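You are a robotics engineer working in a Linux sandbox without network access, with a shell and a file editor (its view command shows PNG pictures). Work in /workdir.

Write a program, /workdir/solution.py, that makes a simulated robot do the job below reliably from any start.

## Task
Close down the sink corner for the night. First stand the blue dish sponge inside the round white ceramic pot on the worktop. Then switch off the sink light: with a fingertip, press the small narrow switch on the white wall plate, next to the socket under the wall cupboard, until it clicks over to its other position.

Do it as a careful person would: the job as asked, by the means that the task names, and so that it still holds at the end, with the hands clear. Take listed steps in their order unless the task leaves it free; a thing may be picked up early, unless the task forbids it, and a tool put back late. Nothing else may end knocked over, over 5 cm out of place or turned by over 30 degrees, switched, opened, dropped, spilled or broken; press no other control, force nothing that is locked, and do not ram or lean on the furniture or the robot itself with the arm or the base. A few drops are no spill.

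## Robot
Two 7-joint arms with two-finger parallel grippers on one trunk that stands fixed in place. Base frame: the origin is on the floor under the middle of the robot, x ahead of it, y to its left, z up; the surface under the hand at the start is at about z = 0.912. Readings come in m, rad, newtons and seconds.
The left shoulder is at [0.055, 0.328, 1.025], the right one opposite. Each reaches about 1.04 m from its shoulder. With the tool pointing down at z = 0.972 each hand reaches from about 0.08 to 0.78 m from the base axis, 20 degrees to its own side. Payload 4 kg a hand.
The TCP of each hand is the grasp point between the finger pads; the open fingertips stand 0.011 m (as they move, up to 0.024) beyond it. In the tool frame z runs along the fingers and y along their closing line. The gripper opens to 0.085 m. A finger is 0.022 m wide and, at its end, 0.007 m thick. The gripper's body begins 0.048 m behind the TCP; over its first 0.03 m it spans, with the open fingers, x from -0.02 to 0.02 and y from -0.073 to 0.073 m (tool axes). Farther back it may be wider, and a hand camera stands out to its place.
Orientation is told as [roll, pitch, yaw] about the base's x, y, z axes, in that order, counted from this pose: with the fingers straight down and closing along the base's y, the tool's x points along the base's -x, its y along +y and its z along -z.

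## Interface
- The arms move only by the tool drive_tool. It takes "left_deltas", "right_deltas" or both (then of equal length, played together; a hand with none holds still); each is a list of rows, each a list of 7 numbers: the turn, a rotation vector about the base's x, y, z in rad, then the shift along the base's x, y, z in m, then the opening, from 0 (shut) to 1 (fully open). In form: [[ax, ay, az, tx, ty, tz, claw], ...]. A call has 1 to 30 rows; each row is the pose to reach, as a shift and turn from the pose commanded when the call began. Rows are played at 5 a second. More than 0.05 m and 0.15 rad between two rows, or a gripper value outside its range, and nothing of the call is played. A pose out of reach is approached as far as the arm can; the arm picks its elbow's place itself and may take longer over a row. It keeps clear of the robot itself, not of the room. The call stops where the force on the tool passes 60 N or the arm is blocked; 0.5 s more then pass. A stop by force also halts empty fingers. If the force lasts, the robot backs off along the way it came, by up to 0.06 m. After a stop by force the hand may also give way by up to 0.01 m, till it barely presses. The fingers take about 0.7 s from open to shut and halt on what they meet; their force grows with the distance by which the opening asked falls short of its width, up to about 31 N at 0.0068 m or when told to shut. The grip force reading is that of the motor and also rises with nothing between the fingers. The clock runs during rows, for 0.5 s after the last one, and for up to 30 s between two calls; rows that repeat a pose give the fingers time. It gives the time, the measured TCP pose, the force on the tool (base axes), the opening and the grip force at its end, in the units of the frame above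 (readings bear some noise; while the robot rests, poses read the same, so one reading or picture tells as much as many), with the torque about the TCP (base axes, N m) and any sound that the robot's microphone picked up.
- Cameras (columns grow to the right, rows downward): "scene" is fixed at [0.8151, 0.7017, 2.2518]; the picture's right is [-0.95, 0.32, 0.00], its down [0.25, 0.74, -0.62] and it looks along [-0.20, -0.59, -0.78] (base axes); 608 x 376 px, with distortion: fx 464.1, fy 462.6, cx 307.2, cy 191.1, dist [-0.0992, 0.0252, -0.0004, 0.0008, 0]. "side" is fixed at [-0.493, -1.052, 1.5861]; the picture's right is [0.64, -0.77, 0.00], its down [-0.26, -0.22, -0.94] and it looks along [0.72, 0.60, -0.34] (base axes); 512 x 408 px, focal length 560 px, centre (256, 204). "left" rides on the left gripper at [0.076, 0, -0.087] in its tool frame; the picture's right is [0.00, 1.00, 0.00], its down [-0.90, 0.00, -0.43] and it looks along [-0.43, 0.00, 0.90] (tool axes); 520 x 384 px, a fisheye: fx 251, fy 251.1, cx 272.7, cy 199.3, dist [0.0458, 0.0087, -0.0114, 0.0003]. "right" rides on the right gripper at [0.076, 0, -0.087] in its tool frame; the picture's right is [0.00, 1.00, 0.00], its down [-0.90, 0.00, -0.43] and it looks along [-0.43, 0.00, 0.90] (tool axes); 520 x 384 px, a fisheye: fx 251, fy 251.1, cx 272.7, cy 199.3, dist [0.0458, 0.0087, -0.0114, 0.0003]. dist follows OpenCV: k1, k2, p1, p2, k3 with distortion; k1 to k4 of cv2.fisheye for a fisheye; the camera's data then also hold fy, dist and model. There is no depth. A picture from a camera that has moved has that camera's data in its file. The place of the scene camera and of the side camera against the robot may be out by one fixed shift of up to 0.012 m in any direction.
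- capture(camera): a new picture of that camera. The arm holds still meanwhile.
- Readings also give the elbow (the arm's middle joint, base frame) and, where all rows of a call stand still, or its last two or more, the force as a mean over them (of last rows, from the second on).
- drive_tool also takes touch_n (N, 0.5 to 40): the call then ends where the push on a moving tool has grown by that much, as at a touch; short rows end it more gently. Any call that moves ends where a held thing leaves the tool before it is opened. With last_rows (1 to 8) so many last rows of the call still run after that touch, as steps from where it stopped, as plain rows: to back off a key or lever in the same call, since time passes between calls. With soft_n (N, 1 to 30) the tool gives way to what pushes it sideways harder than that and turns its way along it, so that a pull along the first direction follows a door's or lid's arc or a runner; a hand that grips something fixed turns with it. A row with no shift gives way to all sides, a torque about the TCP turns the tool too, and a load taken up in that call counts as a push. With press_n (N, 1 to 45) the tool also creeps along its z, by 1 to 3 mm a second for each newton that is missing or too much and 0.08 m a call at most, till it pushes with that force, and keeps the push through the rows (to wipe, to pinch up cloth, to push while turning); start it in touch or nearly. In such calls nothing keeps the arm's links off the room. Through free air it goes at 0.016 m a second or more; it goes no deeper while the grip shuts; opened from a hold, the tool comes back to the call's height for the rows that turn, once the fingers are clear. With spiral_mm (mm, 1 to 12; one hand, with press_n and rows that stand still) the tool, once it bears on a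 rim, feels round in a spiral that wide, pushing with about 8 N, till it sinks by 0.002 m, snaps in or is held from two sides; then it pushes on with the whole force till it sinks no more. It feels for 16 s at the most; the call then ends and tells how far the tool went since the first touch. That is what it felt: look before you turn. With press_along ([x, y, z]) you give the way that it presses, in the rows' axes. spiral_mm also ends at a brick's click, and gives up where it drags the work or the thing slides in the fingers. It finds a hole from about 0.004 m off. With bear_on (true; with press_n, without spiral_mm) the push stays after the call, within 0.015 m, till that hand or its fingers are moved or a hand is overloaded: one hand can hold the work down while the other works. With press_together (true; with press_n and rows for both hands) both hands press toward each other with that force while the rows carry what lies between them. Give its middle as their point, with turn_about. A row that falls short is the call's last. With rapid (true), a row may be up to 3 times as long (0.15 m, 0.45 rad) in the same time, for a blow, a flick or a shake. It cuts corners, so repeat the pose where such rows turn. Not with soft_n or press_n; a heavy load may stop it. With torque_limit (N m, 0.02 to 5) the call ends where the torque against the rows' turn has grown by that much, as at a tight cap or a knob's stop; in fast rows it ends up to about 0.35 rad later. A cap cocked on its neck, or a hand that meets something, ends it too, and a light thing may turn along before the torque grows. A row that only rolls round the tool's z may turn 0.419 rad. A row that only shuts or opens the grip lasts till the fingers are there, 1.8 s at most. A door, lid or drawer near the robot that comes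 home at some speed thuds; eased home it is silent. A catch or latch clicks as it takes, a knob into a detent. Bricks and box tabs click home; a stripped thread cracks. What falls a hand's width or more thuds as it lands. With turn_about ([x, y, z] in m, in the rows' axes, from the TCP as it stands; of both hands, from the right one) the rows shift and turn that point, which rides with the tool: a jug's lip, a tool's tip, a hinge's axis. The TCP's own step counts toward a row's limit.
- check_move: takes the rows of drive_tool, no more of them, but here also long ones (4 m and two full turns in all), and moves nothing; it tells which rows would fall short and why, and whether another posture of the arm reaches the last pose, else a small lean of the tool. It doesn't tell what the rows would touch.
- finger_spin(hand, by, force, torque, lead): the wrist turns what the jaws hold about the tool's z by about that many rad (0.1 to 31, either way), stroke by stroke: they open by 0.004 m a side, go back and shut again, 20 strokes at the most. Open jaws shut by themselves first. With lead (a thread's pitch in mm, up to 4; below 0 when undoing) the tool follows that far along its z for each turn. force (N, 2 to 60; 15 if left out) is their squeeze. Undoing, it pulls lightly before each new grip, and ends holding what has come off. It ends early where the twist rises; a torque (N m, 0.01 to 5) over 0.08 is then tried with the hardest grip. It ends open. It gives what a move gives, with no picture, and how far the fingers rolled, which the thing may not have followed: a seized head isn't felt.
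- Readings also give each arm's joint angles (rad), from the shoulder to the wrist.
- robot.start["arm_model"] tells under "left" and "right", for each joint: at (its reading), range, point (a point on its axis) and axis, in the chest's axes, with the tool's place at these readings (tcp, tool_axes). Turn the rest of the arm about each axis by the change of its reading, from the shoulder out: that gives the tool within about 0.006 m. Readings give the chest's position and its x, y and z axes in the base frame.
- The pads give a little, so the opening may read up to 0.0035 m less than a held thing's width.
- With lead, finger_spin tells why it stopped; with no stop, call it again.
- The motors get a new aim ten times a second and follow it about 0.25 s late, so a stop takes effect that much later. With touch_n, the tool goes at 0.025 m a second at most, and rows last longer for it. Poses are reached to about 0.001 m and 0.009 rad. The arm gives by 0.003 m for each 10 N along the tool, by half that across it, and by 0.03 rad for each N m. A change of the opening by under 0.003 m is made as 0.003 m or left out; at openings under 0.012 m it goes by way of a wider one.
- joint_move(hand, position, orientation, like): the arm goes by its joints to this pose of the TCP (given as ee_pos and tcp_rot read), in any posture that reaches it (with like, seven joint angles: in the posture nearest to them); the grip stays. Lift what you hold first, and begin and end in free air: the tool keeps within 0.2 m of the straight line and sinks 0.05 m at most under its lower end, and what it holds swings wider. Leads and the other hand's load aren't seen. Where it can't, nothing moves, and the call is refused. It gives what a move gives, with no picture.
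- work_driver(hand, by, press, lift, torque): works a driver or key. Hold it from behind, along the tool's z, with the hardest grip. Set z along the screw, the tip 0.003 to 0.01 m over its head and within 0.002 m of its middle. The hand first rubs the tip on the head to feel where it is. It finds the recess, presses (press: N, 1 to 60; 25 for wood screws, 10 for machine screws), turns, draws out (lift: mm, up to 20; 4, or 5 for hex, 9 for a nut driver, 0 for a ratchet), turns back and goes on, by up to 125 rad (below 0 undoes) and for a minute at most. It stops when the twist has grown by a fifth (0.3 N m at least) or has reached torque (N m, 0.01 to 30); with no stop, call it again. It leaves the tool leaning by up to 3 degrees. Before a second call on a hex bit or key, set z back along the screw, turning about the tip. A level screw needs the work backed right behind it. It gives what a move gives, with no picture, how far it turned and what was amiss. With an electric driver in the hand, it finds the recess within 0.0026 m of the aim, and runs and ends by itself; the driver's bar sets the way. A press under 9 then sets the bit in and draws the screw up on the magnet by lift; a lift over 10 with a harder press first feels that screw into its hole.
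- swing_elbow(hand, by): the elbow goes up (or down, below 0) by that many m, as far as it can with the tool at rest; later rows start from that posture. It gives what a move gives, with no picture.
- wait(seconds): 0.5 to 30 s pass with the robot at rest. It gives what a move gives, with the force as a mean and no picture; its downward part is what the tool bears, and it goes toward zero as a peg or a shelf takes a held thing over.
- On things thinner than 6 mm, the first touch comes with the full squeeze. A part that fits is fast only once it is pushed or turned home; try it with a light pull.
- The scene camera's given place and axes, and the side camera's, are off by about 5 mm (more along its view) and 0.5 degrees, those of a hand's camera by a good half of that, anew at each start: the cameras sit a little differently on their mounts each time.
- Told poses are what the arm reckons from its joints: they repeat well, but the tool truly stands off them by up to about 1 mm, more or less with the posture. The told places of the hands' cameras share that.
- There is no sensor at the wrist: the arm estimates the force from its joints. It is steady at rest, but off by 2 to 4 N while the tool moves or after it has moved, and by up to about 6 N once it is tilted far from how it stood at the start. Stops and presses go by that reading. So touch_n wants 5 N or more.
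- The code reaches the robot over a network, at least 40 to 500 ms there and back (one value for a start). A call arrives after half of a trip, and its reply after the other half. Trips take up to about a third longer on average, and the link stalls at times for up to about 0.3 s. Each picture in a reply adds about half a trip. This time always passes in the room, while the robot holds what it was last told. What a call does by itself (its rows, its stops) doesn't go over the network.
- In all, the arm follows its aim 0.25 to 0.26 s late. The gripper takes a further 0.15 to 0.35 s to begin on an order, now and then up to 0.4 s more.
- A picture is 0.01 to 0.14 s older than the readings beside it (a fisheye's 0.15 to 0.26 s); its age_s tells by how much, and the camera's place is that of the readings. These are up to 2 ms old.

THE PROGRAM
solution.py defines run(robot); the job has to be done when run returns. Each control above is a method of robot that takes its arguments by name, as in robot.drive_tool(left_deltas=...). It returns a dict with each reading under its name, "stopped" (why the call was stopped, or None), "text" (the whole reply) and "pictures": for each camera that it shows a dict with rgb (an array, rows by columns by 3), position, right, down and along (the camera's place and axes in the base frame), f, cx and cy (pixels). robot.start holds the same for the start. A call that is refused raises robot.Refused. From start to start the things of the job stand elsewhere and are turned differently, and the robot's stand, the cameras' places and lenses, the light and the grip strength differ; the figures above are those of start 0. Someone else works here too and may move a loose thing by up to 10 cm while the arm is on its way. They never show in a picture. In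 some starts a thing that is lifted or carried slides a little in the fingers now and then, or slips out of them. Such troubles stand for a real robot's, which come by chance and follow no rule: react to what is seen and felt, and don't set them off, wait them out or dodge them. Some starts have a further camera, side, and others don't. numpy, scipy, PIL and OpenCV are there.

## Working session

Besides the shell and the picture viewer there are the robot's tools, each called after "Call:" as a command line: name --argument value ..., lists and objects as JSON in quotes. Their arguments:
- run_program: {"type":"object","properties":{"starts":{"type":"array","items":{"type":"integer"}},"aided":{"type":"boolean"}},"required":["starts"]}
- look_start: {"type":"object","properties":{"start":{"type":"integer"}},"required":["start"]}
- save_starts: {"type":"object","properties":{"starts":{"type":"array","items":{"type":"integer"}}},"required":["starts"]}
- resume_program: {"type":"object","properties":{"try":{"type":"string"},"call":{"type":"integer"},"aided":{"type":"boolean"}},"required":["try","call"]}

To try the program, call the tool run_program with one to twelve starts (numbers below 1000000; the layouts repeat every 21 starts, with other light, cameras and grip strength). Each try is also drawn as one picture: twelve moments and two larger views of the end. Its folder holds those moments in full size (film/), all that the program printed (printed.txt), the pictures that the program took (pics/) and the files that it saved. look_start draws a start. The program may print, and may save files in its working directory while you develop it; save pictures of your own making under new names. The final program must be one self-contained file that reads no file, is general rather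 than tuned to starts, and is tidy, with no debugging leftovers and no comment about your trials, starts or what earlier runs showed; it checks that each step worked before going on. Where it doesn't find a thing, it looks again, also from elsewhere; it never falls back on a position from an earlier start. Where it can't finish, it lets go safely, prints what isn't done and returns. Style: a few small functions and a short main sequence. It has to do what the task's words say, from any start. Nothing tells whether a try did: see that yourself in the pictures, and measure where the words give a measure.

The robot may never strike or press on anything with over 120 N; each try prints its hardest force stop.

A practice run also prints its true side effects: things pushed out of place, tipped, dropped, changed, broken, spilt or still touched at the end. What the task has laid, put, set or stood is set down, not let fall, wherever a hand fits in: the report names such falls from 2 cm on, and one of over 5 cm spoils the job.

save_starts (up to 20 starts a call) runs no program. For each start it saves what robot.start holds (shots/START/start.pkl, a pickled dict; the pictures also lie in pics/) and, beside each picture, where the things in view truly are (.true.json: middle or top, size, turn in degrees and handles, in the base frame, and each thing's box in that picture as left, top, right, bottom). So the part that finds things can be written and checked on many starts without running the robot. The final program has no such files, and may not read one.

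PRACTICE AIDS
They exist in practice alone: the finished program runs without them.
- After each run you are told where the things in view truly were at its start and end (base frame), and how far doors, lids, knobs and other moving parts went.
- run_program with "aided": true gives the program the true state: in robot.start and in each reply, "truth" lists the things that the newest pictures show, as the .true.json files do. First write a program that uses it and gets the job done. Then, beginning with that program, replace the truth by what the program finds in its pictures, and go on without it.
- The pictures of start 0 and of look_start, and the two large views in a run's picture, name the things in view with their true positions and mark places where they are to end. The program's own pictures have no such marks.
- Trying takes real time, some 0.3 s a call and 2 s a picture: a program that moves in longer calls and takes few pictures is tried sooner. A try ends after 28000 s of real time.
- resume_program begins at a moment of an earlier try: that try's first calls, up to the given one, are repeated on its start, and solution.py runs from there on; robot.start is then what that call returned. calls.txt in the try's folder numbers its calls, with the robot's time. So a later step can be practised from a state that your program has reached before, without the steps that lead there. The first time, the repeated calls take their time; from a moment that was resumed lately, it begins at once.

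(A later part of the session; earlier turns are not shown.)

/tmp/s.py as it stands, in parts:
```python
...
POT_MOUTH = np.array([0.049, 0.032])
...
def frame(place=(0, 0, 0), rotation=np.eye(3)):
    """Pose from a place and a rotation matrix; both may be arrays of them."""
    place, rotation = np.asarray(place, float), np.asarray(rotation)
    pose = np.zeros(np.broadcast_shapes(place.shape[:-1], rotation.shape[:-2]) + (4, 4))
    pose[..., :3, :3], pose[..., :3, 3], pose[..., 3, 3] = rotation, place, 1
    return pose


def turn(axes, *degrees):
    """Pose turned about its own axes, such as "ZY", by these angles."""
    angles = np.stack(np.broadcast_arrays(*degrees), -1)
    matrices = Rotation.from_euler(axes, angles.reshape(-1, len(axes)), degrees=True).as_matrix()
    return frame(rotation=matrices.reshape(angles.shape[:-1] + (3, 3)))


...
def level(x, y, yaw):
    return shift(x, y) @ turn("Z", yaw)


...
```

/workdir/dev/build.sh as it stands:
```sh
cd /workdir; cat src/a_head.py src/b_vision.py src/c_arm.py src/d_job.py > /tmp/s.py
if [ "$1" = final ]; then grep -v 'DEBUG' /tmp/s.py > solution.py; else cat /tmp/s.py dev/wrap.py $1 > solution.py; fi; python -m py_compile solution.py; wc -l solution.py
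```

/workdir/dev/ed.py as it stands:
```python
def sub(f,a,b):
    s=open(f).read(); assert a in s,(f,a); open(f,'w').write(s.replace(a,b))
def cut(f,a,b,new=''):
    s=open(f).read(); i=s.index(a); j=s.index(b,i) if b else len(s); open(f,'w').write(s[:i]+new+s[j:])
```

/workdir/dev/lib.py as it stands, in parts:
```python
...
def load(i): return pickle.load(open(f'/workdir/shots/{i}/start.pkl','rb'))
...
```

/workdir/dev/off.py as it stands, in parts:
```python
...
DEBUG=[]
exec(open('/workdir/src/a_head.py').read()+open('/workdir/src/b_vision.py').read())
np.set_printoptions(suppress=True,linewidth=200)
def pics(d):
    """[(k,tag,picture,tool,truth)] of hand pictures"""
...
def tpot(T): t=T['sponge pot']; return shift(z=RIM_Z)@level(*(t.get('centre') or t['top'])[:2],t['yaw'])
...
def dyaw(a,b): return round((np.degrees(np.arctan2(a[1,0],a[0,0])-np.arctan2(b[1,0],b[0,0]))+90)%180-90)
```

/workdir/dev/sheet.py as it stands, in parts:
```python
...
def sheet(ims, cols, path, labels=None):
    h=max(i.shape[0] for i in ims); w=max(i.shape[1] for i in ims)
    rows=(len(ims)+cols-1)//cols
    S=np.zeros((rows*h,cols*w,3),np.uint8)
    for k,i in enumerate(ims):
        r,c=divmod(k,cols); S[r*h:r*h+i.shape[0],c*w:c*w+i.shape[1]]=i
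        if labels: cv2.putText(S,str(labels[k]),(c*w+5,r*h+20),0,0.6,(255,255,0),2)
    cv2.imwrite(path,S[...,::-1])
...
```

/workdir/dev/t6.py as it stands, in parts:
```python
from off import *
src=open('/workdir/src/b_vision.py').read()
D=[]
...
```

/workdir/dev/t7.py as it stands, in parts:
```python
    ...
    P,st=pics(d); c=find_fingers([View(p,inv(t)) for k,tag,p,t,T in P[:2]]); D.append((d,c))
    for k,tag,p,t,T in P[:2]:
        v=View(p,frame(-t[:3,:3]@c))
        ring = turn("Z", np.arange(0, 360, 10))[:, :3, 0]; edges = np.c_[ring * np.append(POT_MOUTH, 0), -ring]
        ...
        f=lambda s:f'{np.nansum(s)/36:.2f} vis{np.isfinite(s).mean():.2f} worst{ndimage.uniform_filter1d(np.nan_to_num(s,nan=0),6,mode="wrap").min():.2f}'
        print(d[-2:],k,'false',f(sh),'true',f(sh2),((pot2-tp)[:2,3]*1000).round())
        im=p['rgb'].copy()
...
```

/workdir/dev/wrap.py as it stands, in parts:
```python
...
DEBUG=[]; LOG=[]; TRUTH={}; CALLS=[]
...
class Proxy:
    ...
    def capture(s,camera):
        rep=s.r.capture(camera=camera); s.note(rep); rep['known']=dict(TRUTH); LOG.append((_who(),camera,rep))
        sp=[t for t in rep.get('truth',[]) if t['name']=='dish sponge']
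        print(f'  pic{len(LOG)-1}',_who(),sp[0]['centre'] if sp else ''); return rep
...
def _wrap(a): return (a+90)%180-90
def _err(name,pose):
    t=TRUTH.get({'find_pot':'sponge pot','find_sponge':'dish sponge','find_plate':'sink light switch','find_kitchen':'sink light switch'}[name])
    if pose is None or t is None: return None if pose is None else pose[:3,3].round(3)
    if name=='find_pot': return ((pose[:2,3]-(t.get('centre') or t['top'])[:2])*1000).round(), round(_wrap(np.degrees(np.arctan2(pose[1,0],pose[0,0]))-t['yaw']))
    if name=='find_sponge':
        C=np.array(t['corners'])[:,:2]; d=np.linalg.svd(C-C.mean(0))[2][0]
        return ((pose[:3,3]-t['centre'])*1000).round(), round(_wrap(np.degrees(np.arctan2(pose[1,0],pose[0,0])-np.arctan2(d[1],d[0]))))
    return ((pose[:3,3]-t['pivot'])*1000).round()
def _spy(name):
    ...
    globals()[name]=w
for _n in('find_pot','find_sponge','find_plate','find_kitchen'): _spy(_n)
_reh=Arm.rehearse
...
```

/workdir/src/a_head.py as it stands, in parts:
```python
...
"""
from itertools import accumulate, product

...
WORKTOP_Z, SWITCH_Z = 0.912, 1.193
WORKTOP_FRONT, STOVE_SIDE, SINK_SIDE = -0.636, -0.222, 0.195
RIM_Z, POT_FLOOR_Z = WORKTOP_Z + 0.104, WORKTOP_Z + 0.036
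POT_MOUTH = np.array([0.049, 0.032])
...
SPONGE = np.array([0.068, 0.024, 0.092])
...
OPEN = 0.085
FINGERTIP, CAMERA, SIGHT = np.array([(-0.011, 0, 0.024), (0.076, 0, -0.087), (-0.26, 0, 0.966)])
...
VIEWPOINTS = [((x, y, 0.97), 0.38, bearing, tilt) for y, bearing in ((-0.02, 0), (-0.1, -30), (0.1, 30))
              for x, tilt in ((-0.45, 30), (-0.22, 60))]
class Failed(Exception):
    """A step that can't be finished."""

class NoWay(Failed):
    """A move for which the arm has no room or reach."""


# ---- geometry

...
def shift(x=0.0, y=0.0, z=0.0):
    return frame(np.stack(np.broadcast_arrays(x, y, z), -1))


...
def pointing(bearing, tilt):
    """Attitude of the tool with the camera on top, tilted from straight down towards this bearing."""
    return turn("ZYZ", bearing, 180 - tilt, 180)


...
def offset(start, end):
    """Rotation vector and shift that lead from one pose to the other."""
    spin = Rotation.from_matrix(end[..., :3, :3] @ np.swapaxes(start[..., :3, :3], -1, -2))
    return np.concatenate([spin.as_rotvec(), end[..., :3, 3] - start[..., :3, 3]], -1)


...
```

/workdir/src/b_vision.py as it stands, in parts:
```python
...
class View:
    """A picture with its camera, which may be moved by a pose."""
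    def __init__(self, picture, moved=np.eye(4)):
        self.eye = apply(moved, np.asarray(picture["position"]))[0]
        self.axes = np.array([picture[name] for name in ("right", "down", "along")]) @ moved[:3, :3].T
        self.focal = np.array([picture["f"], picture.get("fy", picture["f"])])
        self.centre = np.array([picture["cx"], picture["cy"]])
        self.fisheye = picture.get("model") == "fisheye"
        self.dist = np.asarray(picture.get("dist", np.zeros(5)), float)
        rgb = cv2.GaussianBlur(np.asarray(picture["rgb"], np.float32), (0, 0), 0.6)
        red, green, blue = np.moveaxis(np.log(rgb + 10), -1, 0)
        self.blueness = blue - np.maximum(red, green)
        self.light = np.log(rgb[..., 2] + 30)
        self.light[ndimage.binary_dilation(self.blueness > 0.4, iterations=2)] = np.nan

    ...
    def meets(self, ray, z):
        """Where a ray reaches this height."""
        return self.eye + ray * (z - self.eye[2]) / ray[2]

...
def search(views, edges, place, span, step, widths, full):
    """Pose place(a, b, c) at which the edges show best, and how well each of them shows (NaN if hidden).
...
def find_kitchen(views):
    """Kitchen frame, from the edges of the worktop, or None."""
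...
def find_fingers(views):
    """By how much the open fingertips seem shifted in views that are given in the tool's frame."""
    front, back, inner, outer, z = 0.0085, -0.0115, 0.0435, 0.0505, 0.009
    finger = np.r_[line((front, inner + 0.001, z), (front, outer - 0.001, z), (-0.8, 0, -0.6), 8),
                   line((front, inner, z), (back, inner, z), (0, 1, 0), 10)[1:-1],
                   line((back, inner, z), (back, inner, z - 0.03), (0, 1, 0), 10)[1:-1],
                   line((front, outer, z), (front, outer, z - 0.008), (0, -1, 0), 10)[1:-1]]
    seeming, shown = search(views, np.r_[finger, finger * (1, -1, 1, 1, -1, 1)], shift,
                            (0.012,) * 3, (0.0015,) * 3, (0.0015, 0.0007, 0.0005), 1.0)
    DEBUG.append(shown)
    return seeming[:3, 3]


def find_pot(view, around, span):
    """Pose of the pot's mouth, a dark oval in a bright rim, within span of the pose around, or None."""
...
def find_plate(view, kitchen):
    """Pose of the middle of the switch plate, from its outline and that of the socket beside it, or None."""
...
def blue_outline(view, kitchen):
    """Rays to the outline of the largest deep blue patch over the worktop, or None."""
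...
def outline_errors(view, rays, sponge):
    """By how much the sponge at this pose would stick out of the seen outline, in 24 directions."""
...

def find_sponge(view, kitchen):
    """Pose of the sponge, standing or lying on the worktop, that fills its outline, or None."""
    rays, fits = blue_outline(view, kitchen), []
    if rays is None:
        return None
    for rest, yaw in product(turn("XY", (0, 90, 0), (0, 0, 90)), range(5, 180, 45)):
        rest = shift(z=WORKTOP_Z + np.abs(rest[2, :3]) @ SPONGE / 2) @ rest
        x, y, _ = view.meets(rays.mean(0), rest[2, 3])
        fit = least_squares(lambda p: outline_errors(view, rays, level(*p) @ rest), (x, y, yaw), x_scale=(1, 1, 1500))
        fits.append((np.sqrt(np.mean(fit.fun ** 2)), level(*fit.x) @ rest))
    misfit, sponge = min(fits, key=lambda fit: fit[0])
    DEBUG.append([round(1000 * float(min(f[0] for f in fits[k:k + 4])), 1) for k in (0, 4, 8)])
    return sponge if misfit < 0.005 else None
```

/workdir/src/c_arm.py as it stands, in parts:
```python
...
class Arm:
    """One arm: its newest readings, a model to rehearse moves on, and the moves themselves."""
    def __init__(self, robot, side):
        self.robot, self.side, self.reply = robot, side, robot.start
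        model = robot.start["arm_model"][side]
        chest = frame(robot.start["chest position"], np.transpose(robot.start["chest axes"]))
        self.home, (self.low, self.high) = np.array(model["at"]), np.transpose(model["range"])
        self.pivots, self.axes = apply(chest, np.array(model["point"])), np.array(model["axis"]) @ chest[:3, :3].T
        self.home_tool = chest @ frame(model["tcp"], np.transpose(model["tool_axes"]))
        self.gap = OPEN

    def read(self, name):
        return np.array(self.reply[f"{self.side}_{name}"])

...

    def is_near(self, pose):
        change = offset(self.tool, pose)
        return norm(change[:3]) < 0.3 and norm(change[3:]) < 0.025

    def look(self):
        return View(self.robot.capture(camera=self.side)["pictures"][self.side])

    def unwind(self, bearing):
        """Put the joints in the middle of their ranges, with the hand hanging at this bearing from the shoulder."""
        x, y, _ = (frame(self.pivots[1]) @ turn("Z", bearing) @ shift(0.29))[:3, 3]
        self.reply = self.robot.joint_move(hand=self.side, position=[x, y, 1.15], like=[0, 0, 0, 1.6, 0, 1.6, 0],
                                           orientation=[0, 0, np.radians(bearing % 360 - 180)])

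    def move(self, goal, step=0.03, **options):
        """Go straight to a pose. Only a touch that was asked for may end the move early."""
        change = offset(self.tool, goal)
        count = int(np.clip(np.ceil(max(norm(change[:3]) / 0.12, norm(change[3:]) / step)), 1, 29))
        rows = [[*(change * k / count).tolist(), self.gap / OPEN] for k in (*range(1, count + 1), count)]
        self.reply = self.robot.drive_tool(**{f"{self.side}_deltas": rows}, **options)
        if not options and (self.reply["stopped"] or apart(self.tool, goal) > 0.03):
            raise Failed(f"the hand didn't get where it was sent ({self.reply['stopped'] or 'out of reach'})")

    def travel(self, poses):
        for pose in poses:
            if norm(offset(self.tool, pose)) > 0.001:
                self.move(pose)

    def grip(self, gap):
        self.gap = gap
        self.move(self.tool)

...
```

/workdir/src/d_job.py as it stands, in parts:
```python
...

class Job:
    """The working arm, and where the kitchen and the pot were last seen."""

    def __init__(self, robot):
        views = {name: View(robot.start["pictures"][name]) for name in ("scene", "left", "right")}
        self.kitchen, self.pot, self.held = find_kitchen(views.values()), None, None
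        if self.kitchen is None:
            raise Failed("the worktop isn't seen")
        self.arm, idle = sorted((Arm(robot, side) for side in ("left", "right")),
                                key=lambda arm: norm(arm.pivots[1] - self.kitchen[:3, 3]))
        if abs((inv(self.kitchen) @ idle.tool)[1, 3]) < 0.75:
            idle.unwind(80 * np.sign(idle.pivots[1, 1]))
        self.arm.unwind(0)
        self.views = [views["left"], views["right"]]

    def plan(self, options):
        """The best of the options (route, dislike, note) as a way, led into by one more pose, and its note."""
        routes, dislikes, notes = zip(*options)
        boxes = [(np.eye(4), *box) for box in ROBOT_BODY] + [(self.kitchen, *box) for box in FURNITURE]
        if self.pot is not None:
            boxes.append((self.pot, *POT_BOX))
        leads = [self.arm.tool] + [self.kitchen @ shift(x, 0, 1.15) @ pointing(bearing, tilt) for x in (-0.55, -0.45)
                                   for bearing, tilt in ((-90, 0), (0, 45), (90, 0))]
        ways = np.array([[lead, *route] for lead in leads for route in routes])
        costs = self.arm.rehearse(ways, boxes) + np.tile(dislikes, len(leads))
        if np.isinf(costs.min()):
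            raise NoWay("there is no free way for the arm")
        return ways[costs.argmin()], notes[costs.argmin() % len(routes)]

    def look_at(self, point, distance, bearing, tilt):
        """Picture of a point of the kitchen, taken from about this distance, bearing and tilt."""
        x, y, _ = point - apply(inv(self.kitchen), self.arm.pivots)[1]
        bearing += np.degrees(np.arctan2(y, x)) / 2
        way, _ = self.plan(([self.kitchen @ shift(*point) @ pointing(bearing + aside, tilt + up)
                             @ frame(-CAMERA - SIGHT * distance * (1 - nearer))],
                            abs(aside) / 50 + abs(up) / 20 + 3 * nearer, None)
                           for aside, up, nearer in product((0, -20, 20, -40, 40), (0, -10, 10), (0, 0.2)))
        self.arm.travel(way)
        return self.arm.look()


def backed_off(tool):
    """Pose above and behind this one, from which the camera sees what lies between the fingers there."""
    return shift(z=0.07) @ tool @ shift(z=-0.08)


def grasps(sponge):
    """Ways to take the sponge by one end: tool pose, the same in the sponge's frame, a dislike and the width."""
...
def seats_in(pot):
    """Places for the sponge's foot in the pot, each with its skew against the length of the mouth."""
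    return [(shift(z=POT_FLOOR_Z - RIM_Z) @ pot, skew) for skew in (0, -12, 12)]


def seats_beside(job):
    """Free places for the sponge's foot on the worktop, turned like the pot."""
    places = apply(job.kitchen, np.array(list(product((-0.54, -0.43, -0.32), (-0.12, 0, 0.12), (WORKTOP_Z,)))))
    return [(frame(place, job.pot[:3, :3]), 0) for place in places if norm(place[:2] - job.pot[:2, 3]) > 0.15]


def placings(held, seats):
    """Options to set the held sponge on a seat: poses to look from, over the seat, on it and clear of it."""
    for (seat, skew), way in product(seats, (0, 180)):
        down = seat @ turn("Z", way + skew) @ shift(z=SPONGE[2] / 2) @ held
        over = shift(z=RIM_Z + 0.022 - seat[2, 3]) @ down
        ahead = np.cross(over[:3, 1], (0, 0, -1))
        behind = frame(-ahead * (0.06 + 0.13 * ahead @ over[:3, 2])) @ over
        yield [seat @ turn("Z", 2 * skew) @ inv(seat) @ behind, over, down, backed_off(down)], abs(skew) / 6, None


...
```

View /workdir/dev/log.png

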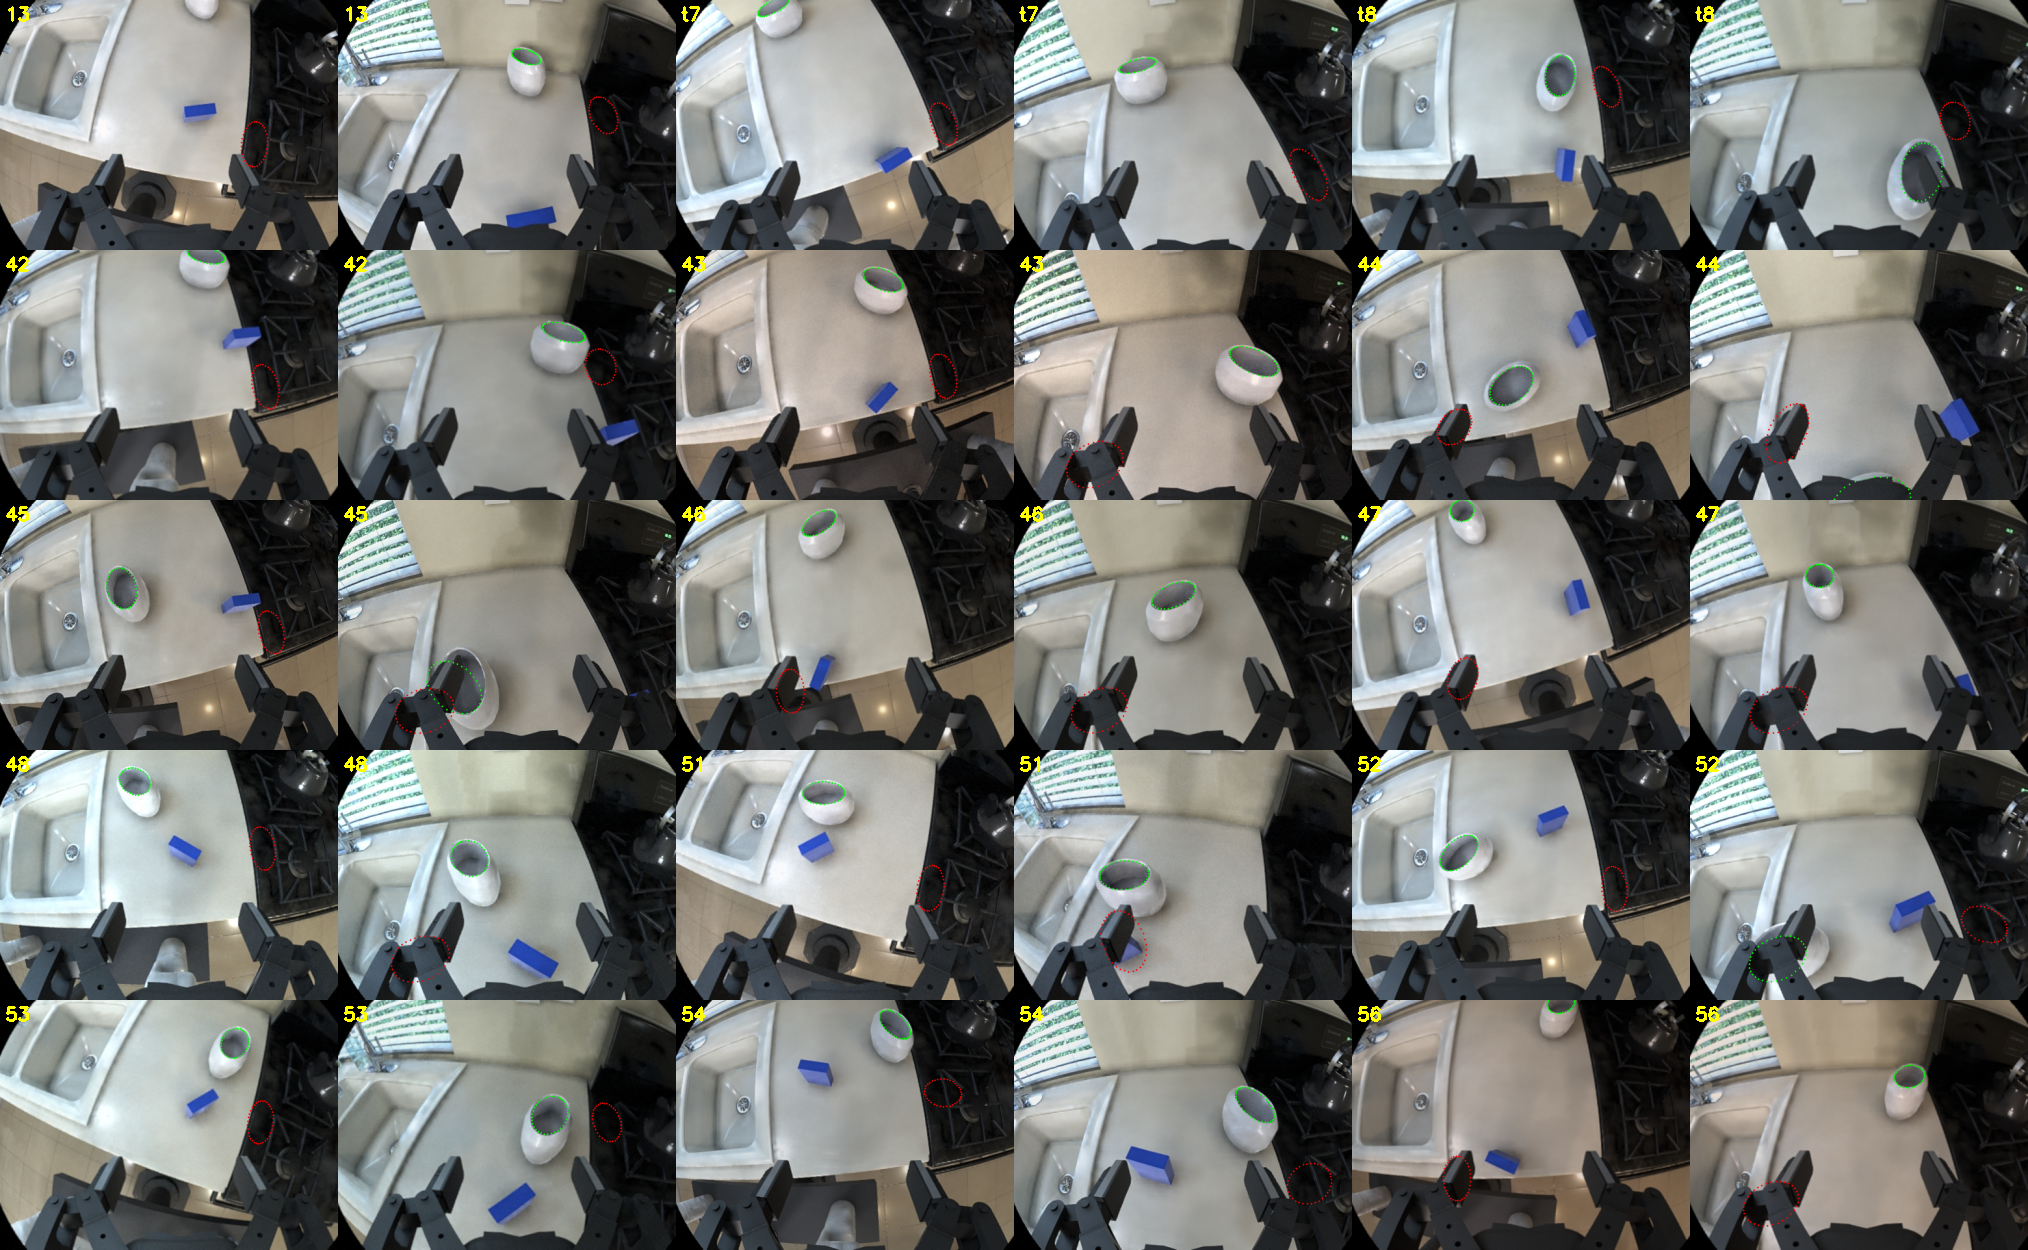

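```bash
cd /workdir/dev && python - <<'E'
from ed import *
f='/workdir/src/b_vision.py'
sub(f,'self.light = np.log(rgb[..., 2] + 30)','self.light = np.log(np.maximum(rgb[..., 2], 0.3 * np.percentile(rgb[..., 2], 80)) + 30)')
sub('t7.py','for k,tag,p,t,T in P[:2]:\n        v=View','for k,tag,p,t,T in P[:2]+[x for x in P if x[1]=="set_down"][:1]+[x for x in P if x[1]==""]:\n        v=View')
sub('t7.py','nan=0)','nan=1)')
sub('t7.py',"print(d[-2:],k,'false',f(sh),'true',f(sh2),((pot2-tp)[:2,3]*1000).round())","print(d[-2:],k,'F',f(sh).replace(' vis1.00',''),'T',f(sh2).replace(' vis1.00',''),((pot2-tp)[:2,3]*1000).round().astype(int),dyaw(pot2,tp))")
E
time python t7.py
```

```text
13 1 F 0.33 worst-0.02 T 0.00 vis0.00 worst1.00 [ 3 47] -70
13 2 F 0.53 vis0.92 worst0.06 T 0.79 worst0.44 [3 2] 3
13 6 F 0.48 worst0.00 T 0.86 worst0.66 [-1  0] -3
13 9 F 0.38 worst0.13 T 0.77 vis0.83 worst0.76 [-8 -1] 7
t7 1 F 0.52 worst-0.01 T 0.62 vis0.75 worst0.56 [1 3] -2
t7 2 F 0.47 worst-0.20 T 0.80 worst0.55 [1 2] 0
t7 6 F 0.41 vis0.78 worst0.00 T 0.85 worst0.70 [0 0] -2
t7 9 F 0.42 worst0.00 T 0.48 vis0.61 worst0.50 [-6  2] -5
t8 1 F 0.46 worst-0.12 T 0.97 worst0.94 [ 2 -1] 2
t8 2 F 0.50 worst-0.00 T 0.78 worst0.01 [ 0 -2] 0
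t8 6 F 0.34 worst0.00 T 0.96 worst0.91 [ 2 -1] 0
t8 9 F 0.46 worst-0.04 T 0.97 vis0.97 worst0.99 [1 0] 0
42 1 F 0.44 worst-0.26 T 0.61 vis0.69 worst0.64 [-1 -2] 0
42 2 F 0.50 worst0.00 T 0.69 worst0.25 [-2 -1] -3
42 7 F 0.51 worst0.07 T 0.93 worst0.80 [0 0] 0
42 10 F 0.54 worst0.08 T 0.78 vis0.83 worst0.89 [-1  7] -7
43 1 F 0.51 worst-0.05 T 0.89 worst0.60 [-1  3] -2
43 2 F 0.50 worst-0.01 T 0.96 worst0.87 [-3  1] 0
43 6 F 0.45 vis0.92 worst0.00 T 0.94 worst0.73 [-1  2] 0
43 9 F 0.46 worst0.00 T 0.86 vis0.89 worst0.86 [0 2] -2
44 1 F 0.55 worst0.00 T 0.98 worst0.91 [0 2] -2
44 2 F 0.58 worst-0.01 T 0.32 vis0.50 worst0.26 [  9 -17] -28
44 6 F 0.36 worst0.00 T 0.98 worst0.96 [1 1] 2
44 9 F 0.44 worst0.00 T 0.95 vis0.97 worst0.90 [2 2] 0
45 1 F 0.50 worst0.00 T 0.90 worst0.61 [0 3] -2
45 2 F 0.45 worst0.00 T 0.70 worst-0.19 [-2  1] 0
45 6 F 0.35 worst0.00 T 0.93 worst0.78 [1 1] 2
45 9 F 0.41 worst0.00 T 0.91 vis0.97 worst0.82 [-1  0] 2
46 1 F 0.51 worst-0.15 T 0.88 worst0.62 [ 3 -2] 0
46 2 F 0.48 worst-0.34 T 0.86 worst0.52 [ 2 -1] -3
46 6 F 0.51 vis0.89 worst0.10 T 0.94 worst0.80 [ 1 -1] 0
46 9 F 0.47 worst0.01 T 0.56 vis0.64 worst0.74 [-1  1] -5
47 1 F 0.54 worst0.00 T 0.70 vis0.89 worst0.39 [6 4] 0
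47 2 F 0.47 worst-0.20 T 0.80 worst0.47 [6 5] 2
47 6 F 0.43 worst0.00 T 0.90 worst0.69 [2 2] 2
47 9 F 0.42 worst-0.03 T 0.81 vis0.83 worst0.93 [-4  3] 10
48 1 F 0.43 worst-0.20 T 0.83 worst0.48 [ 0 -1] 0
48 2 F 0.39 worst-0.13 T 0.88 worst0.62 [-1 -1] -5
48 6 F 0.54 worst0.00 T 0.91 worst0.79 [-2 -2] -3
48 9 F 0.50 worst0.00 T 0.86 vis0.89 worst0.92 [-1  1] 2
51 1 F 0.43 worst0.00 T 0.87 worst0.67 [0 1] 2
51 2 F 0.55 worst0.07 T 0.95 worst0.86 [-1  2] -2
51 6 F 0.50 worst0.00 T 0.92 worst0.77 [-1  0] 0
51 9 F 0.49 worst0.00 T 0.80 vis0.86 worst0.86 [-1  2] -3
52 1 F 0.47 worst0.00 T 0.93 worst0.81 [ 0 -1] 0
52 2 F 0.49 vis0.89 worst0.12 T 0.48 worst0.24 [-17   1] -5
52 6 F 0.35 worst0.00 T 0.98 worst0.92 [-1 -1] -2
52 9 F 0.39 worst-0.03 T 0.87 vis0.92 worst0.87 [2 0] 2
53 1 F 0.50 worst-0.01 T 0.86 worst0.63 [1 1] -2
53 2 F 0.46 worst0.00 T 0.82 worst0.58 [-2  2] -2
53 6 F 0.48 vis0.92 worst0.00 T 0.94 worst0.85 [1 2] 2
53 9 F 0.42 worst-0.04 T 0.79 vis0.86 worst0.74 [0 4] 5
54 1 F 0.39 worst-0.17 T 0.87 worst0.70 [ 2 -1] 2
54 2 F 0.54 worst-0.24 T 0.79 worst0.42 [-1 -1] -2
54 6 F 0.41 worst0.04 T 0.71 vis0.81 worst0.62 [0 2] 3
56 1 F 0.47 worst-0.04 T 0.55 vis0.61 worst0.82 [-3  0] -3
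56 2 F 0.52 worst0.00 T 0.76 worst0.43 [-3  1] 2
56 6 F 0.46 worst0.00 T 0.85 worst0.62 [-2  1] 2
56 9 F 0.43 worst0.00 T 0.75 vis0.83 worst0.74 [-7  2] -3
real	1m5.731s
user	0m56.277s
sys	0m9.222s
```

```bash
cd /workdir/dev && cat > t8.py <<'E'
from off import *
ring = turn("Z", np.arange(0, 360, 10))[:, :3, 0]; edges = np.c_[ring * np.append(POT_MOUTH, 0), -ring]
ims=[];lab=[]
for d,c in pickle.load(open('cal.pkl','rb')):
    P,st=pics(d); S=[x for x in P if x[1]=='set_down']; G=[x for x in P if x[1]=='pick_up'][-1]
    if len(S)<3: continue
    out=d[-2:]
    for k,tag,p,t,T in S[-2:]:
        tp=tpot(T)
        for pp,tt in((p,t),G[2:4]):
            v=View(pp,t@frame(-c)@inv(tt))
            pot,sh=search([v],edges,lambda x,y,a:tp@level(x,y,a),(0.005,0.005,0),(0.0025,0.0025,2),(0.003,0.002),0.15)
            out+=f' | {np.nansum(sh):.1f}/{(abs(sh)>1e-4).sum()}'+(f' {((pot-tp)[:2,3]*1000).round()}' if pp is p else '')
        ims.append(p['rgb'][100:384,130:400]); lab.append(d[-2:])
    print(out)
lib.sheet(ims,7,'/workdir/dev/log.png',lab)
E
python t8.py
```

```text
13 | 3.6/4 [6. 4.] | 2.9/3 | 12.9/13 [-6.  1.] | 8.7/13
t7 | 19.9/21 [-6. -1.] | 8.3/16 | 13.8/19 [-6.  5.] | 16.5/27
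t8 | 8.4/9 [4. 4.] | 3.6/5 | 21.5/23 [4. 1.] | 5.1/18
42 | 3.2/7 [8. 3.] | 2.1/12 | 14.8/20 [-4.  2.] | 4.0/9
43 | 13.0/13 [-3.  4.] | 4.6/12 | 22.8/25 [-1.  6.] | 14.2/30
44 | 9.2/10 [0. 1.] | 4.0/11 | 20.2/21 [4. 1.] | 6.3/22
45 | 7.8/10 [-5.  4.] | 5.0/9 | 19.9/22 [3. 3.] | 6.1/17
46 | 17.3/20 [-7.  0.] | 8.6/17 | 19.3/24 [-1. -6.] | 14.1/33
47 | 3.8/4 [-8. -6.] | 3.7/4 | 14.9/17 [2. 7.] | 6.7/13
48 | 9.9/16 [2. 3.] | 9.0/16 | 17.6/26 [-0.  3.] | 8.7/29
51 | 13.3/14 [-8.  1.] | 3.7/13 | 21.4/25 [ 1. -2.] | 12.7/34
52 | 8.7/9 [5. 8.] | 7.8/8 | 18.1/20 [-3. -2.] | 6.3/12
53 | 7.0/9 [0. 9.] | 7.3/8 | 18.5/21 [3. 5.] | 3.9/12
56 | 1.7/3 [10. -3.] | 5.0/27 | 11.7/14 [2. 3.] | 7.2/30
```

View /workdir/dev/log.png

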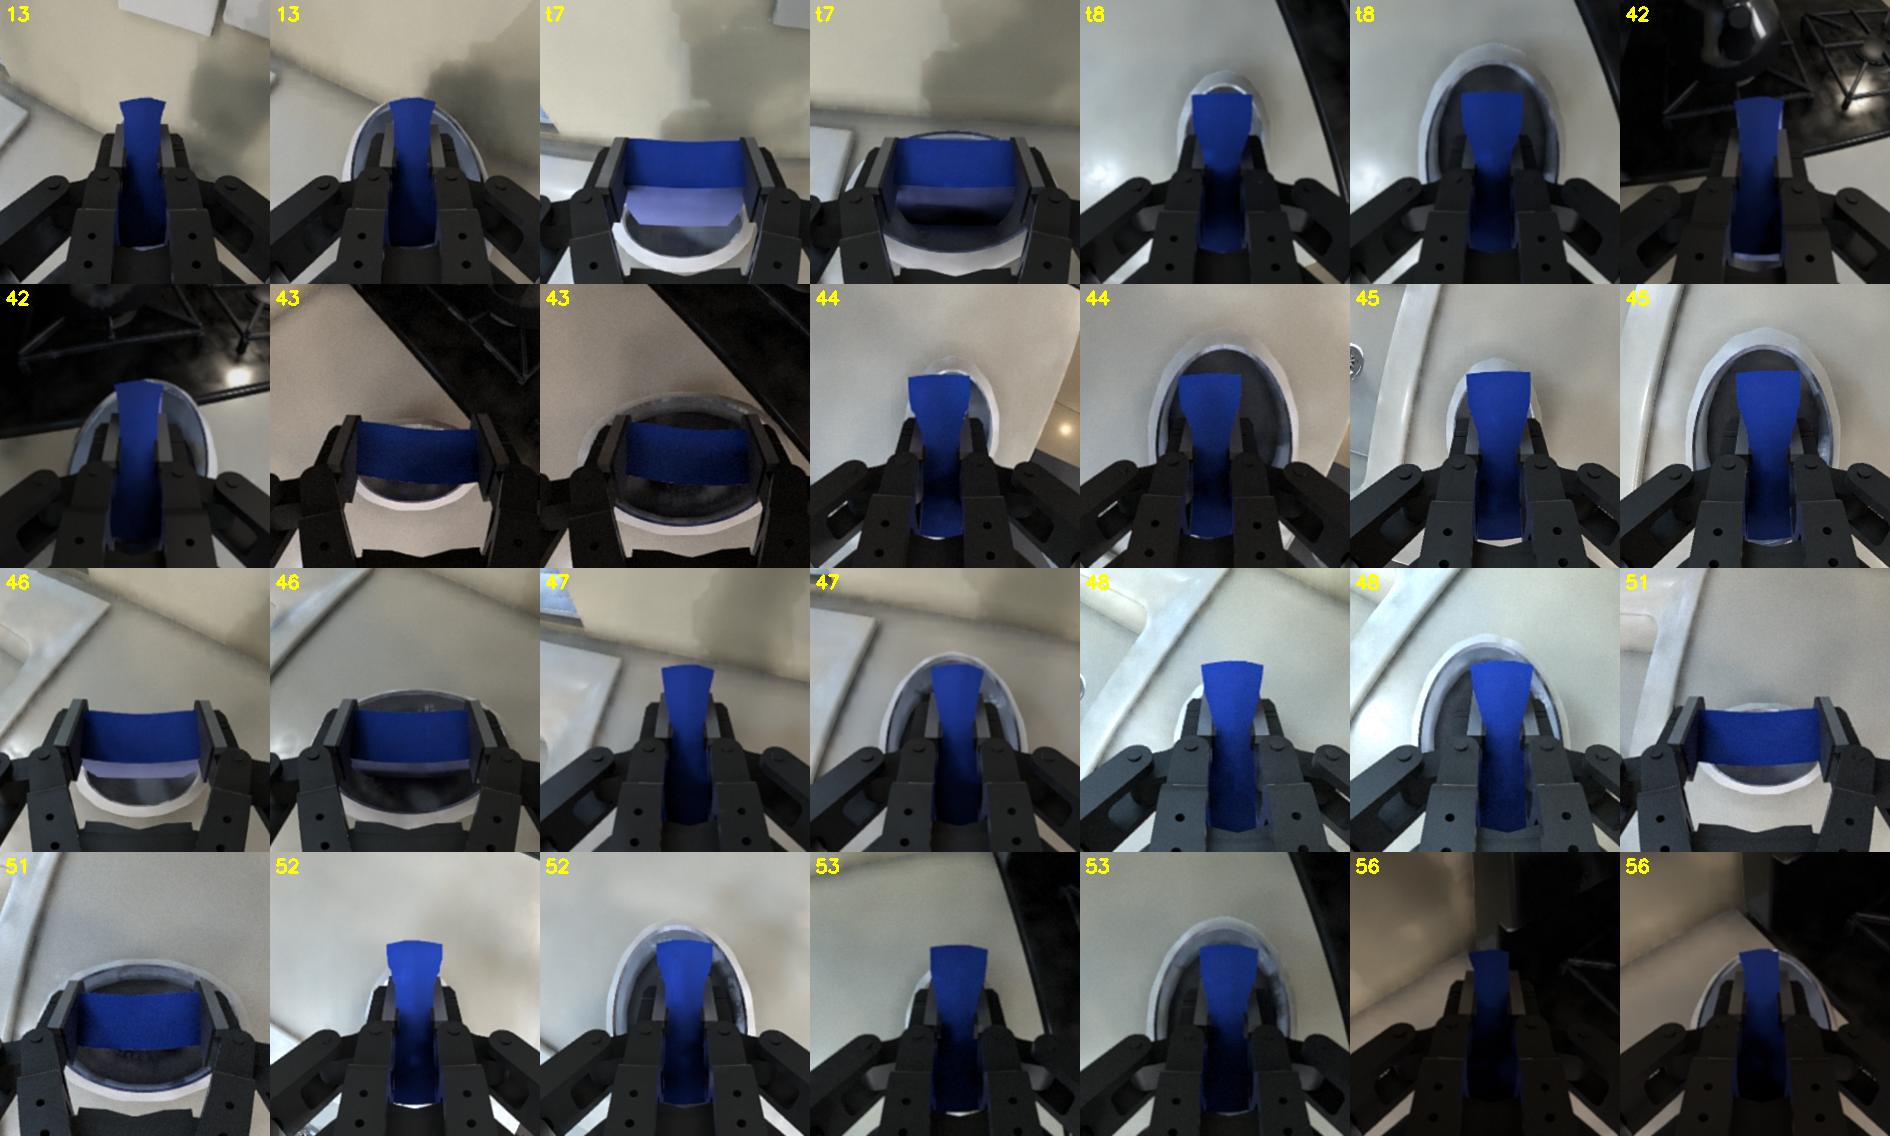

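```bash
cd /workdir/dev && python - <<'E'
from ed import *
f='/workdir/src/b_vision.py'
sub(f,'''    DEBUG.append(shown)
    return pot if np.nansum(shown) > 0.68 * len(shown) else None
''','''    faintest = ndimage.uniform_filter1d(np.nan_to_num(shown, nan=1), 6, mode="wrap").min()
    DEBUG.append(f"{np.nansum(shown) / max(1, np.isfinite(shown).sum()) + faintest:.2f}/{np.isfinite(shown).mean():.1f}")
    return pot if np.isfinite(shown).mean() > 0.55 and np.nanmean(shown) + faintest > 0.87 else None
''')
cut(f,'def find_sponge',None,'''def find_sponge(view, kitchen, height):
    """Pose of the sponge, standing or lying on the worktop, that fills its outline, or None.

    Where the outline leaves a doubt, the pose with its middle at this height is preferred.
    """
    rays, fits = blue_outline(view, kitchen), []
    if rays is None:
        return None
    for rest, yaw in product(turn("XY", (0, 90, 0), (0, 0, 90)), range(5, 180, 45)):
        rest = shift(z=WORKTOP_Z + np.abs(rest[2, :3]) @ SPONGE / 2) @ rest
        x, y, _ = view.meets(rays.mean(0), rest[2, 3])
        fit = least_squares(lambda p: outline_errors(view, rays, level(*p) @ rest), (x, y, yaw), x_scale=(1, 1, 1500))
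        fits.append((np.sqrt(np.mean(fit.fun ** 2)) + min(abs(rest[2, 3] - height), 0.001), level(*fit.x) @ rest))
    misfit, sponge = min(fits, key=lambda fit: fit[0])
    DEBUG.append([round(1000 * float(min(f[0] for f in fits[k:k + 4])), 1) for k in (0, 4, 8)])
    return sponge if misfit < 0.004 else None


def shows_sponge(view, kitchen, sponge, margin):
    """Whether the sponge is seen at about this pose; a part of it may be hidden."""
    rays = blue_outline(view, kitchen)
    if rays is None:
        return False
    errors = outline_errors(view, rays, sponge)
    DEBUG.append(f"{errors.min() * 1000:.0f} {errors.reshape(2, -1).sum(0).min() * 1000:.0f} {errors.max() * 1000:.0f}")
    return abs(errors.min()) < margin and errors.reshape(2, -1).sum(0).min() > -0.015


''')
f='/workdir/src/c_arm.py'
sub(f,'        self.gap = OPEN\n','        self.gap, self.finger_views, self.camera_error = OPEN, [], np.zeros(3)\n')
cut(f,'    def look(self):','    def unwind','''    def look(self):
        """A new picture. The first ones tell by the fingertips how the camera sits on its mount."""
        picture = self.robot.capture(camera=self.side)["pictures"][self.side]
        if self.gap == OPEN and len(self.finger_views) < 3:
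            self.finger_views.append(View(picture, inv(self.tool)))
            self.camera_error = find_fingers(self.finger_views)
        return View(picture, frame(-self.tool[:3, :3] @ self.camera_error))

''')
sub(f,'    def is_near','''    def holds(self):
        return self.read("grip_force") > 0.8 and 0.004 < self.read("finger_gap") < SPONGE[0]

    def is_near''')
sub('/workdir/src/a_head.py','accumulate, product','accumulate, chain, product')
f='/workdir/src/d_job.py'
cut(f,'class Job','    def plan','''class Job:
    """The working arm, where things were last seen, and the tool's pose in the sponge's frame while it's held."""

    def __init__(self, robot):
        arms = [Arm(robot, side) for side in ("left", "right")]
        self.first_views = [View(robot.start["pictures"][name]) for name in ("scene", "left", "right")]
        self.kitchen, self.pot, self.sponge, self.held = find_kitchen(self.first_views), None, None, None
        if self.kitchen is None:
            for arm in arms:
                arm.unwind(0)
                self.first_views.append(arm.look())
            self.kitchen = found(find_kitchen(self.first_views), "worktop")
        self.arm, idle = sorted(arms, key=lambda arm: norm(arm.pivots[1] - self.kitchen[:3, 3]))
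        if abs((inv(self.kitchen) @ idle.tool)[1, 3]) < 0.75:
            idle.unwind(80 * np.sign(idle.pivots[1, 1]))
        self.arm.unwind(0)

''')
sub(f,'''

def backed_off''','''
    def close_in(self, options, observe):
        """Go to where the best of options() begins and observe a picture, till that no longer changes the route."""
        way, _ = self.plan(options())
        for _ in range(5):
            self.arm.travel(way[:2])
            observe(self.arm.look())
            way, note = self.plan((route, dislike - self.arm.is_near(route[0]), note)
                                  for route, dislike, note in options())
            if self.arm.is_near(way[1]):
                return way[1:], note
        raise Failed("things don't stay in their places")

    def check_hold(self):
        if not self.arm.holds():
            raise Failed("the sponge isn't in the fingers")

    def rise(self):
        """Lift the hand over the pot's height, and open it if it holds nothing."""
        self.arm.travel([shift(z=max(RIM_Z + 0.11 - self.arm.tool[2, 3], 0)) @ self.arm.tool])
        if not self.arm.holds():
            self.held = None
            self.arm.grip(OPEN)


def found(pose, name):
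    if pose is None:
        raise Failed(f"the {name} isn't seen")
    return pose


def backed_off''')
cut(f,'def placings',None,'''def placings(job, held, seats):
    """Options to set the held sponge on a seat: poses to look from, over the seat, on it and clear of it."""
    for (seat, skew), way in product(seats, (0, 180)):
        down = seat @ turn("Z", way + skew) @ shift(z=SPONGE[2] / 2) @ held
        over = shift(z=RIM_Z + 0.022 - seat[2, 3]) @ down
        ahead = np.cross(over[:3, 1], (0, 0, -1))
        look = seat @ turn("Z", 2 * skew) @ inv(seat) @ frame(-ahead * (0.06 + 0.14 * ahead @ over[:3, 2])) @ over
        x, y, _ = (inv(job.kitchen) @ look)[:3, 3]
        overhang = max(WORKTOP_FRONT - x, STOVE_SIDE - y, y - SINK_SIDE, -0.06) + 0.06
        yield [look, over, down, backed_off(down)], abs(skew) / 6 + 20 * overhang, None


def transfers(job, sponge, seats):
    """Options to take the sponge and set it on a seat: poses to hover, grasp and lift, then those to set it."""
    for tool, held, dislike, width in grasps(sponge):
        for route, more, _ in placings(job, held, seats):
            lifted = shift(z=route[0][2, 3] - tool[2, 3]) @ tool
            yield [backed_off(tool), tool, lifted, *route], dislike + more, (held, width)


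def stopovers(job):
    """Seats on the worktop from which the sponge can be taken anew and brought into the pot."""
    return [(seat, skew) for seat, skew in seats_beside(job)
            if job.can(transfers(job, seat @ shift(z=SPONGE[2] / 2), seats_in(job.pot)))]


# ---- the steps

def survey(job, views):
    """Look over the worktop, first in these views, till pot and sponge are found. True if it stands in the pot."""
    pot = sponge = None
    for view in chain(views, (job.look_at(*viewpoint) for viewpoint in VIEWPOINTS)):
        if pot is None:
            pot = find_pot(view, job.kitchen @ shift(-0.32, -0.02, RIM_Z), (0.30, 0.22))
        if sponge is None and job.held is None:
            sponge = find_sponge(view, job.kitchen, WORKTOP_Z + SPONGE[2] / 2)
        if pot is not None:
            job.pot, job.sponge = pot, sponge
            if job.held is None and shows_sponge(view, job.kitchen, pot @ shift(z=SPONGE[2] / 2 - POT_DEPTH), 0.02):
                return True
            if job.held is not None or (sponge is not None and norm(offset(pot, sponge)[3:5]) > 0.05):
                return False
    raise Failed(f"the {'pot' if pot is None else 'sponge'} isn't seen")


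def pick_up(job, seats):
    """Take the sponge so that it can be set on one of the seats."""
    def observe(view):
        pot = find_pot(view, job.pot, (0.12, 0.12))
        job.pot = job.pot if pot is None else pot
        job.sponge = found(find_sponge(view, job.kitchen, job.sponge[2, 3]), "sponge")

    (hover, grasp, lifted, *_), (held, width) = job.close_in(lambda: transfers(job, job.sponge, seats), observe)
    job.arm.travel([hover])
    job.arm.move(grasp, step=0.015)
    if not shows_sponge(job.arm.look(), job.kitchen, job.sponge, 0.006):
        raise Failed("the sponge isn't between the fingers")
    job.arm.grip(width - 0.014)
    job.check_hold()
    job.held = held
    job.arm.look()  # DEBUG
    job.arm.move(lifted, step=0.02)
    job.check_hold()


def set_down(job, over, down, clear):
    job.arm.move(over)
    job.check_hold()
    job.arm.move(down, step=0.01)
    job.arm.look()  # DEBUG
    job.arm.grip(job.arm.gap + 0.024)
    job.held = None
    job.arm.move(clear, step=0.015)
    job.arm.grip(OPEN)


def put_aside(job, seats):
    (lead, _, *route), _ = job.plan(placings(job, job.held, seats))
    job.arm.travel([lead])
    set_down(job, *route)


def put_in_pot(job):
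    def observe(view):
        job.check_hold()
        job.pot = found(find_pot(view, job.pot, (0.12, 0.12)), "pot")

    (_, *route), _ = job.close_in(lambda: placings(job, job.held, seats_in(job.pot)), observe)
    set_down(job, *route)


def move_sponge(job):
    """Bring the sponge into the pot or, where the arm can't do that with one grip, to a stopover."""
    if job.held is None:
        direct = job.can(transfers(job, job.sponge, seats_in(job.pot)))
        pick_up(job, seats_in(job.pot) if direct else stopovers(job))
    if job.can(placings(job, job.held, seats_in(job.pot))):
        put_in_pot(job)
    else:
        put_aside(job, stopovers(job))


def stow_sponge(job):
    """Work till the sponge is seen standing in the pot."""
    views = [job.look_at(*viewpoint) for viewpoint in VIEWPOINTS[:2]]
    job.kitchen = found(find_kitchen(job.first_views + views), "worktop")
    for _ in range(8):
        if survey(job, views):
            return
        try:
            move_sponge(job)
        except Failed as reason:
            print(f"Looking again: {reason}.")
            job.rise()
        views = [job.arm.look()]
    if not survey(job, views):
        raise Failed("the sponge didn't get there in eight attempts")


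def locate_plate(job):
    for distance, bearing, tilt in (0.26, 0, 88), (0.34, -20, 80), (0.30, 20, 88):
        plate = find_plate(job.look_at((0, -0.02, SWITCH_Z), distance, bearing, tilt), job.kitchen)
        if plate is not None:
            return plate
    raise Failed("the switch plate isn't seen")


def push_lever(job, plate, clearance):
    """Feel for the plate above the lever, then go down along it with a fingertip. True if the switch clicks."""
    arm, out, clicked = job.arm, -plate[:3, 0], False
    (lead, ready, touch, _), _ = job.plan(
        ([plate @ shift(x, 0, z) @ pointing(bearing, tilt) @ frame(-FINGERTIP)
          for x, z in ((-0.025, 0.024), (0, 0.024), (-0.005, 0))], abs(bearing) / 30 + abs(tilt - 92) / 16, None)
        for bearing, tilt in product((0, -15, 15, -30, 30), (80, 85, 92, 100)))
    arm.travel([lead, ready])
    arm.move(frame(-0.015 * out) @ touch, step=0.002, touch_n=6)
    arm.move(frame(clearance * out) @ arm.tool)
    for _ in range(14):
        arm.move(shift(z=-0.004) @ arm.tool)
        clicked = "click" in arm.reply["text"]
        if clicked or norm(arm.read("force")) > 45 or arm.tool[2, 3] < touch[2, 3] - 0.032:
            break
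    arm.move(frame(0.03 * out + (0, 0, 0.015)) @ arm.tool, step=0.01)
    return clicked


def switch_off(job):
    """Press the switch over and draw the hand back."""
    job.arm.grip(0)
    for aside, clearance in (0, 0.005), (0, 0.003), (0.006, 0.004), (-0.006, 0.004):
        plate = locate_plate(job)
        job.kitchen, away = shift(z=-plate[2, 3]) @ plate, job.arm.tool
        clicked = push_lever(job, plate @ shift(y=aside), clearance)
        job.arm.travel(job.plan([([away], 0, None)])[0])
        if clicked:
            job.arm.look()  # DEBUG
            return
    raise Failed("the switch didn't click")


def let_go(job):
    """Stand the sponge on the worktop if it's still held, and lift the hand clear."""
    job.rise()
    if job.held is not None:
        put_aside(job, seats_beside(job))


def run(robot):
    job, undone = None, "the sponge isn't in the pot and the light isn't switched off"
    try:
        job = Job(robot)
        stow_sponge(job)
        undone = "the light isn't switched off"
        switch_off(job)
        print("Done: the sponge stands in the pot and the switch has clicked over.")
    except (Failed, robot.Refused) as reason:
        print(f"Not done: {undone}, because {reason}.")
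        if job is not None:
            with suppress(Failed, robot.Refused):
                let_go(job)
''')
sub(f,'shift(z=POT_FLOOR_Z - RIM_Z) @ pot','pot @ shift(z=-POT_DEPTH)')
sub(f,'''        routes, dislikes, notes = zip(*options)
''','''        options = list(options)
        if not options:
            raise Failed("there is no free way for the arm")
        routes, dislikes, notes = zip(*options)
''')
sub(f,'raise NoWay(','raise Failed(')
sub(f,'''    def look_at''','''    def can(self, options):
        with suppress(Failed):
            return bool(self.plan(options))
        return False

    def look_at''')
f='/workdir/src/a_head.py'
cut(f,'class NoWay','# ---- geometry')
sub(f,'RIM_Z, POT_FLOOR_Z = WORKTOP_Z + 0.104, WORKTOP_Z + 0.036','RIM_Z, POT_DEPTH = WORKTOP_Z + 0.104, 0.068')
sub(f,'from itertools','from contextlib import suppress\nfrom itertools')
f='wrap.py'
sub(f,"def _err(name,pose):\n","def _err(name,pose):\n    if name=='shows_sponge': return pose\n    if name=='find_fingers': return (pose*1000).round()\n")
sub(f,"for _n in('find_pot',","for _n in('shows_sponge','find_pot',")
sub(f,"    return ((pose[:3,3]-t['pivot'])*1000).round()","    return ((pose[:3,3]-t['pivot'])*1000).round()[:2 if name=='find_kitchen' else 3]")
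E
cd .. && bash dev/build.sh
```

```text
725 solution.py
```

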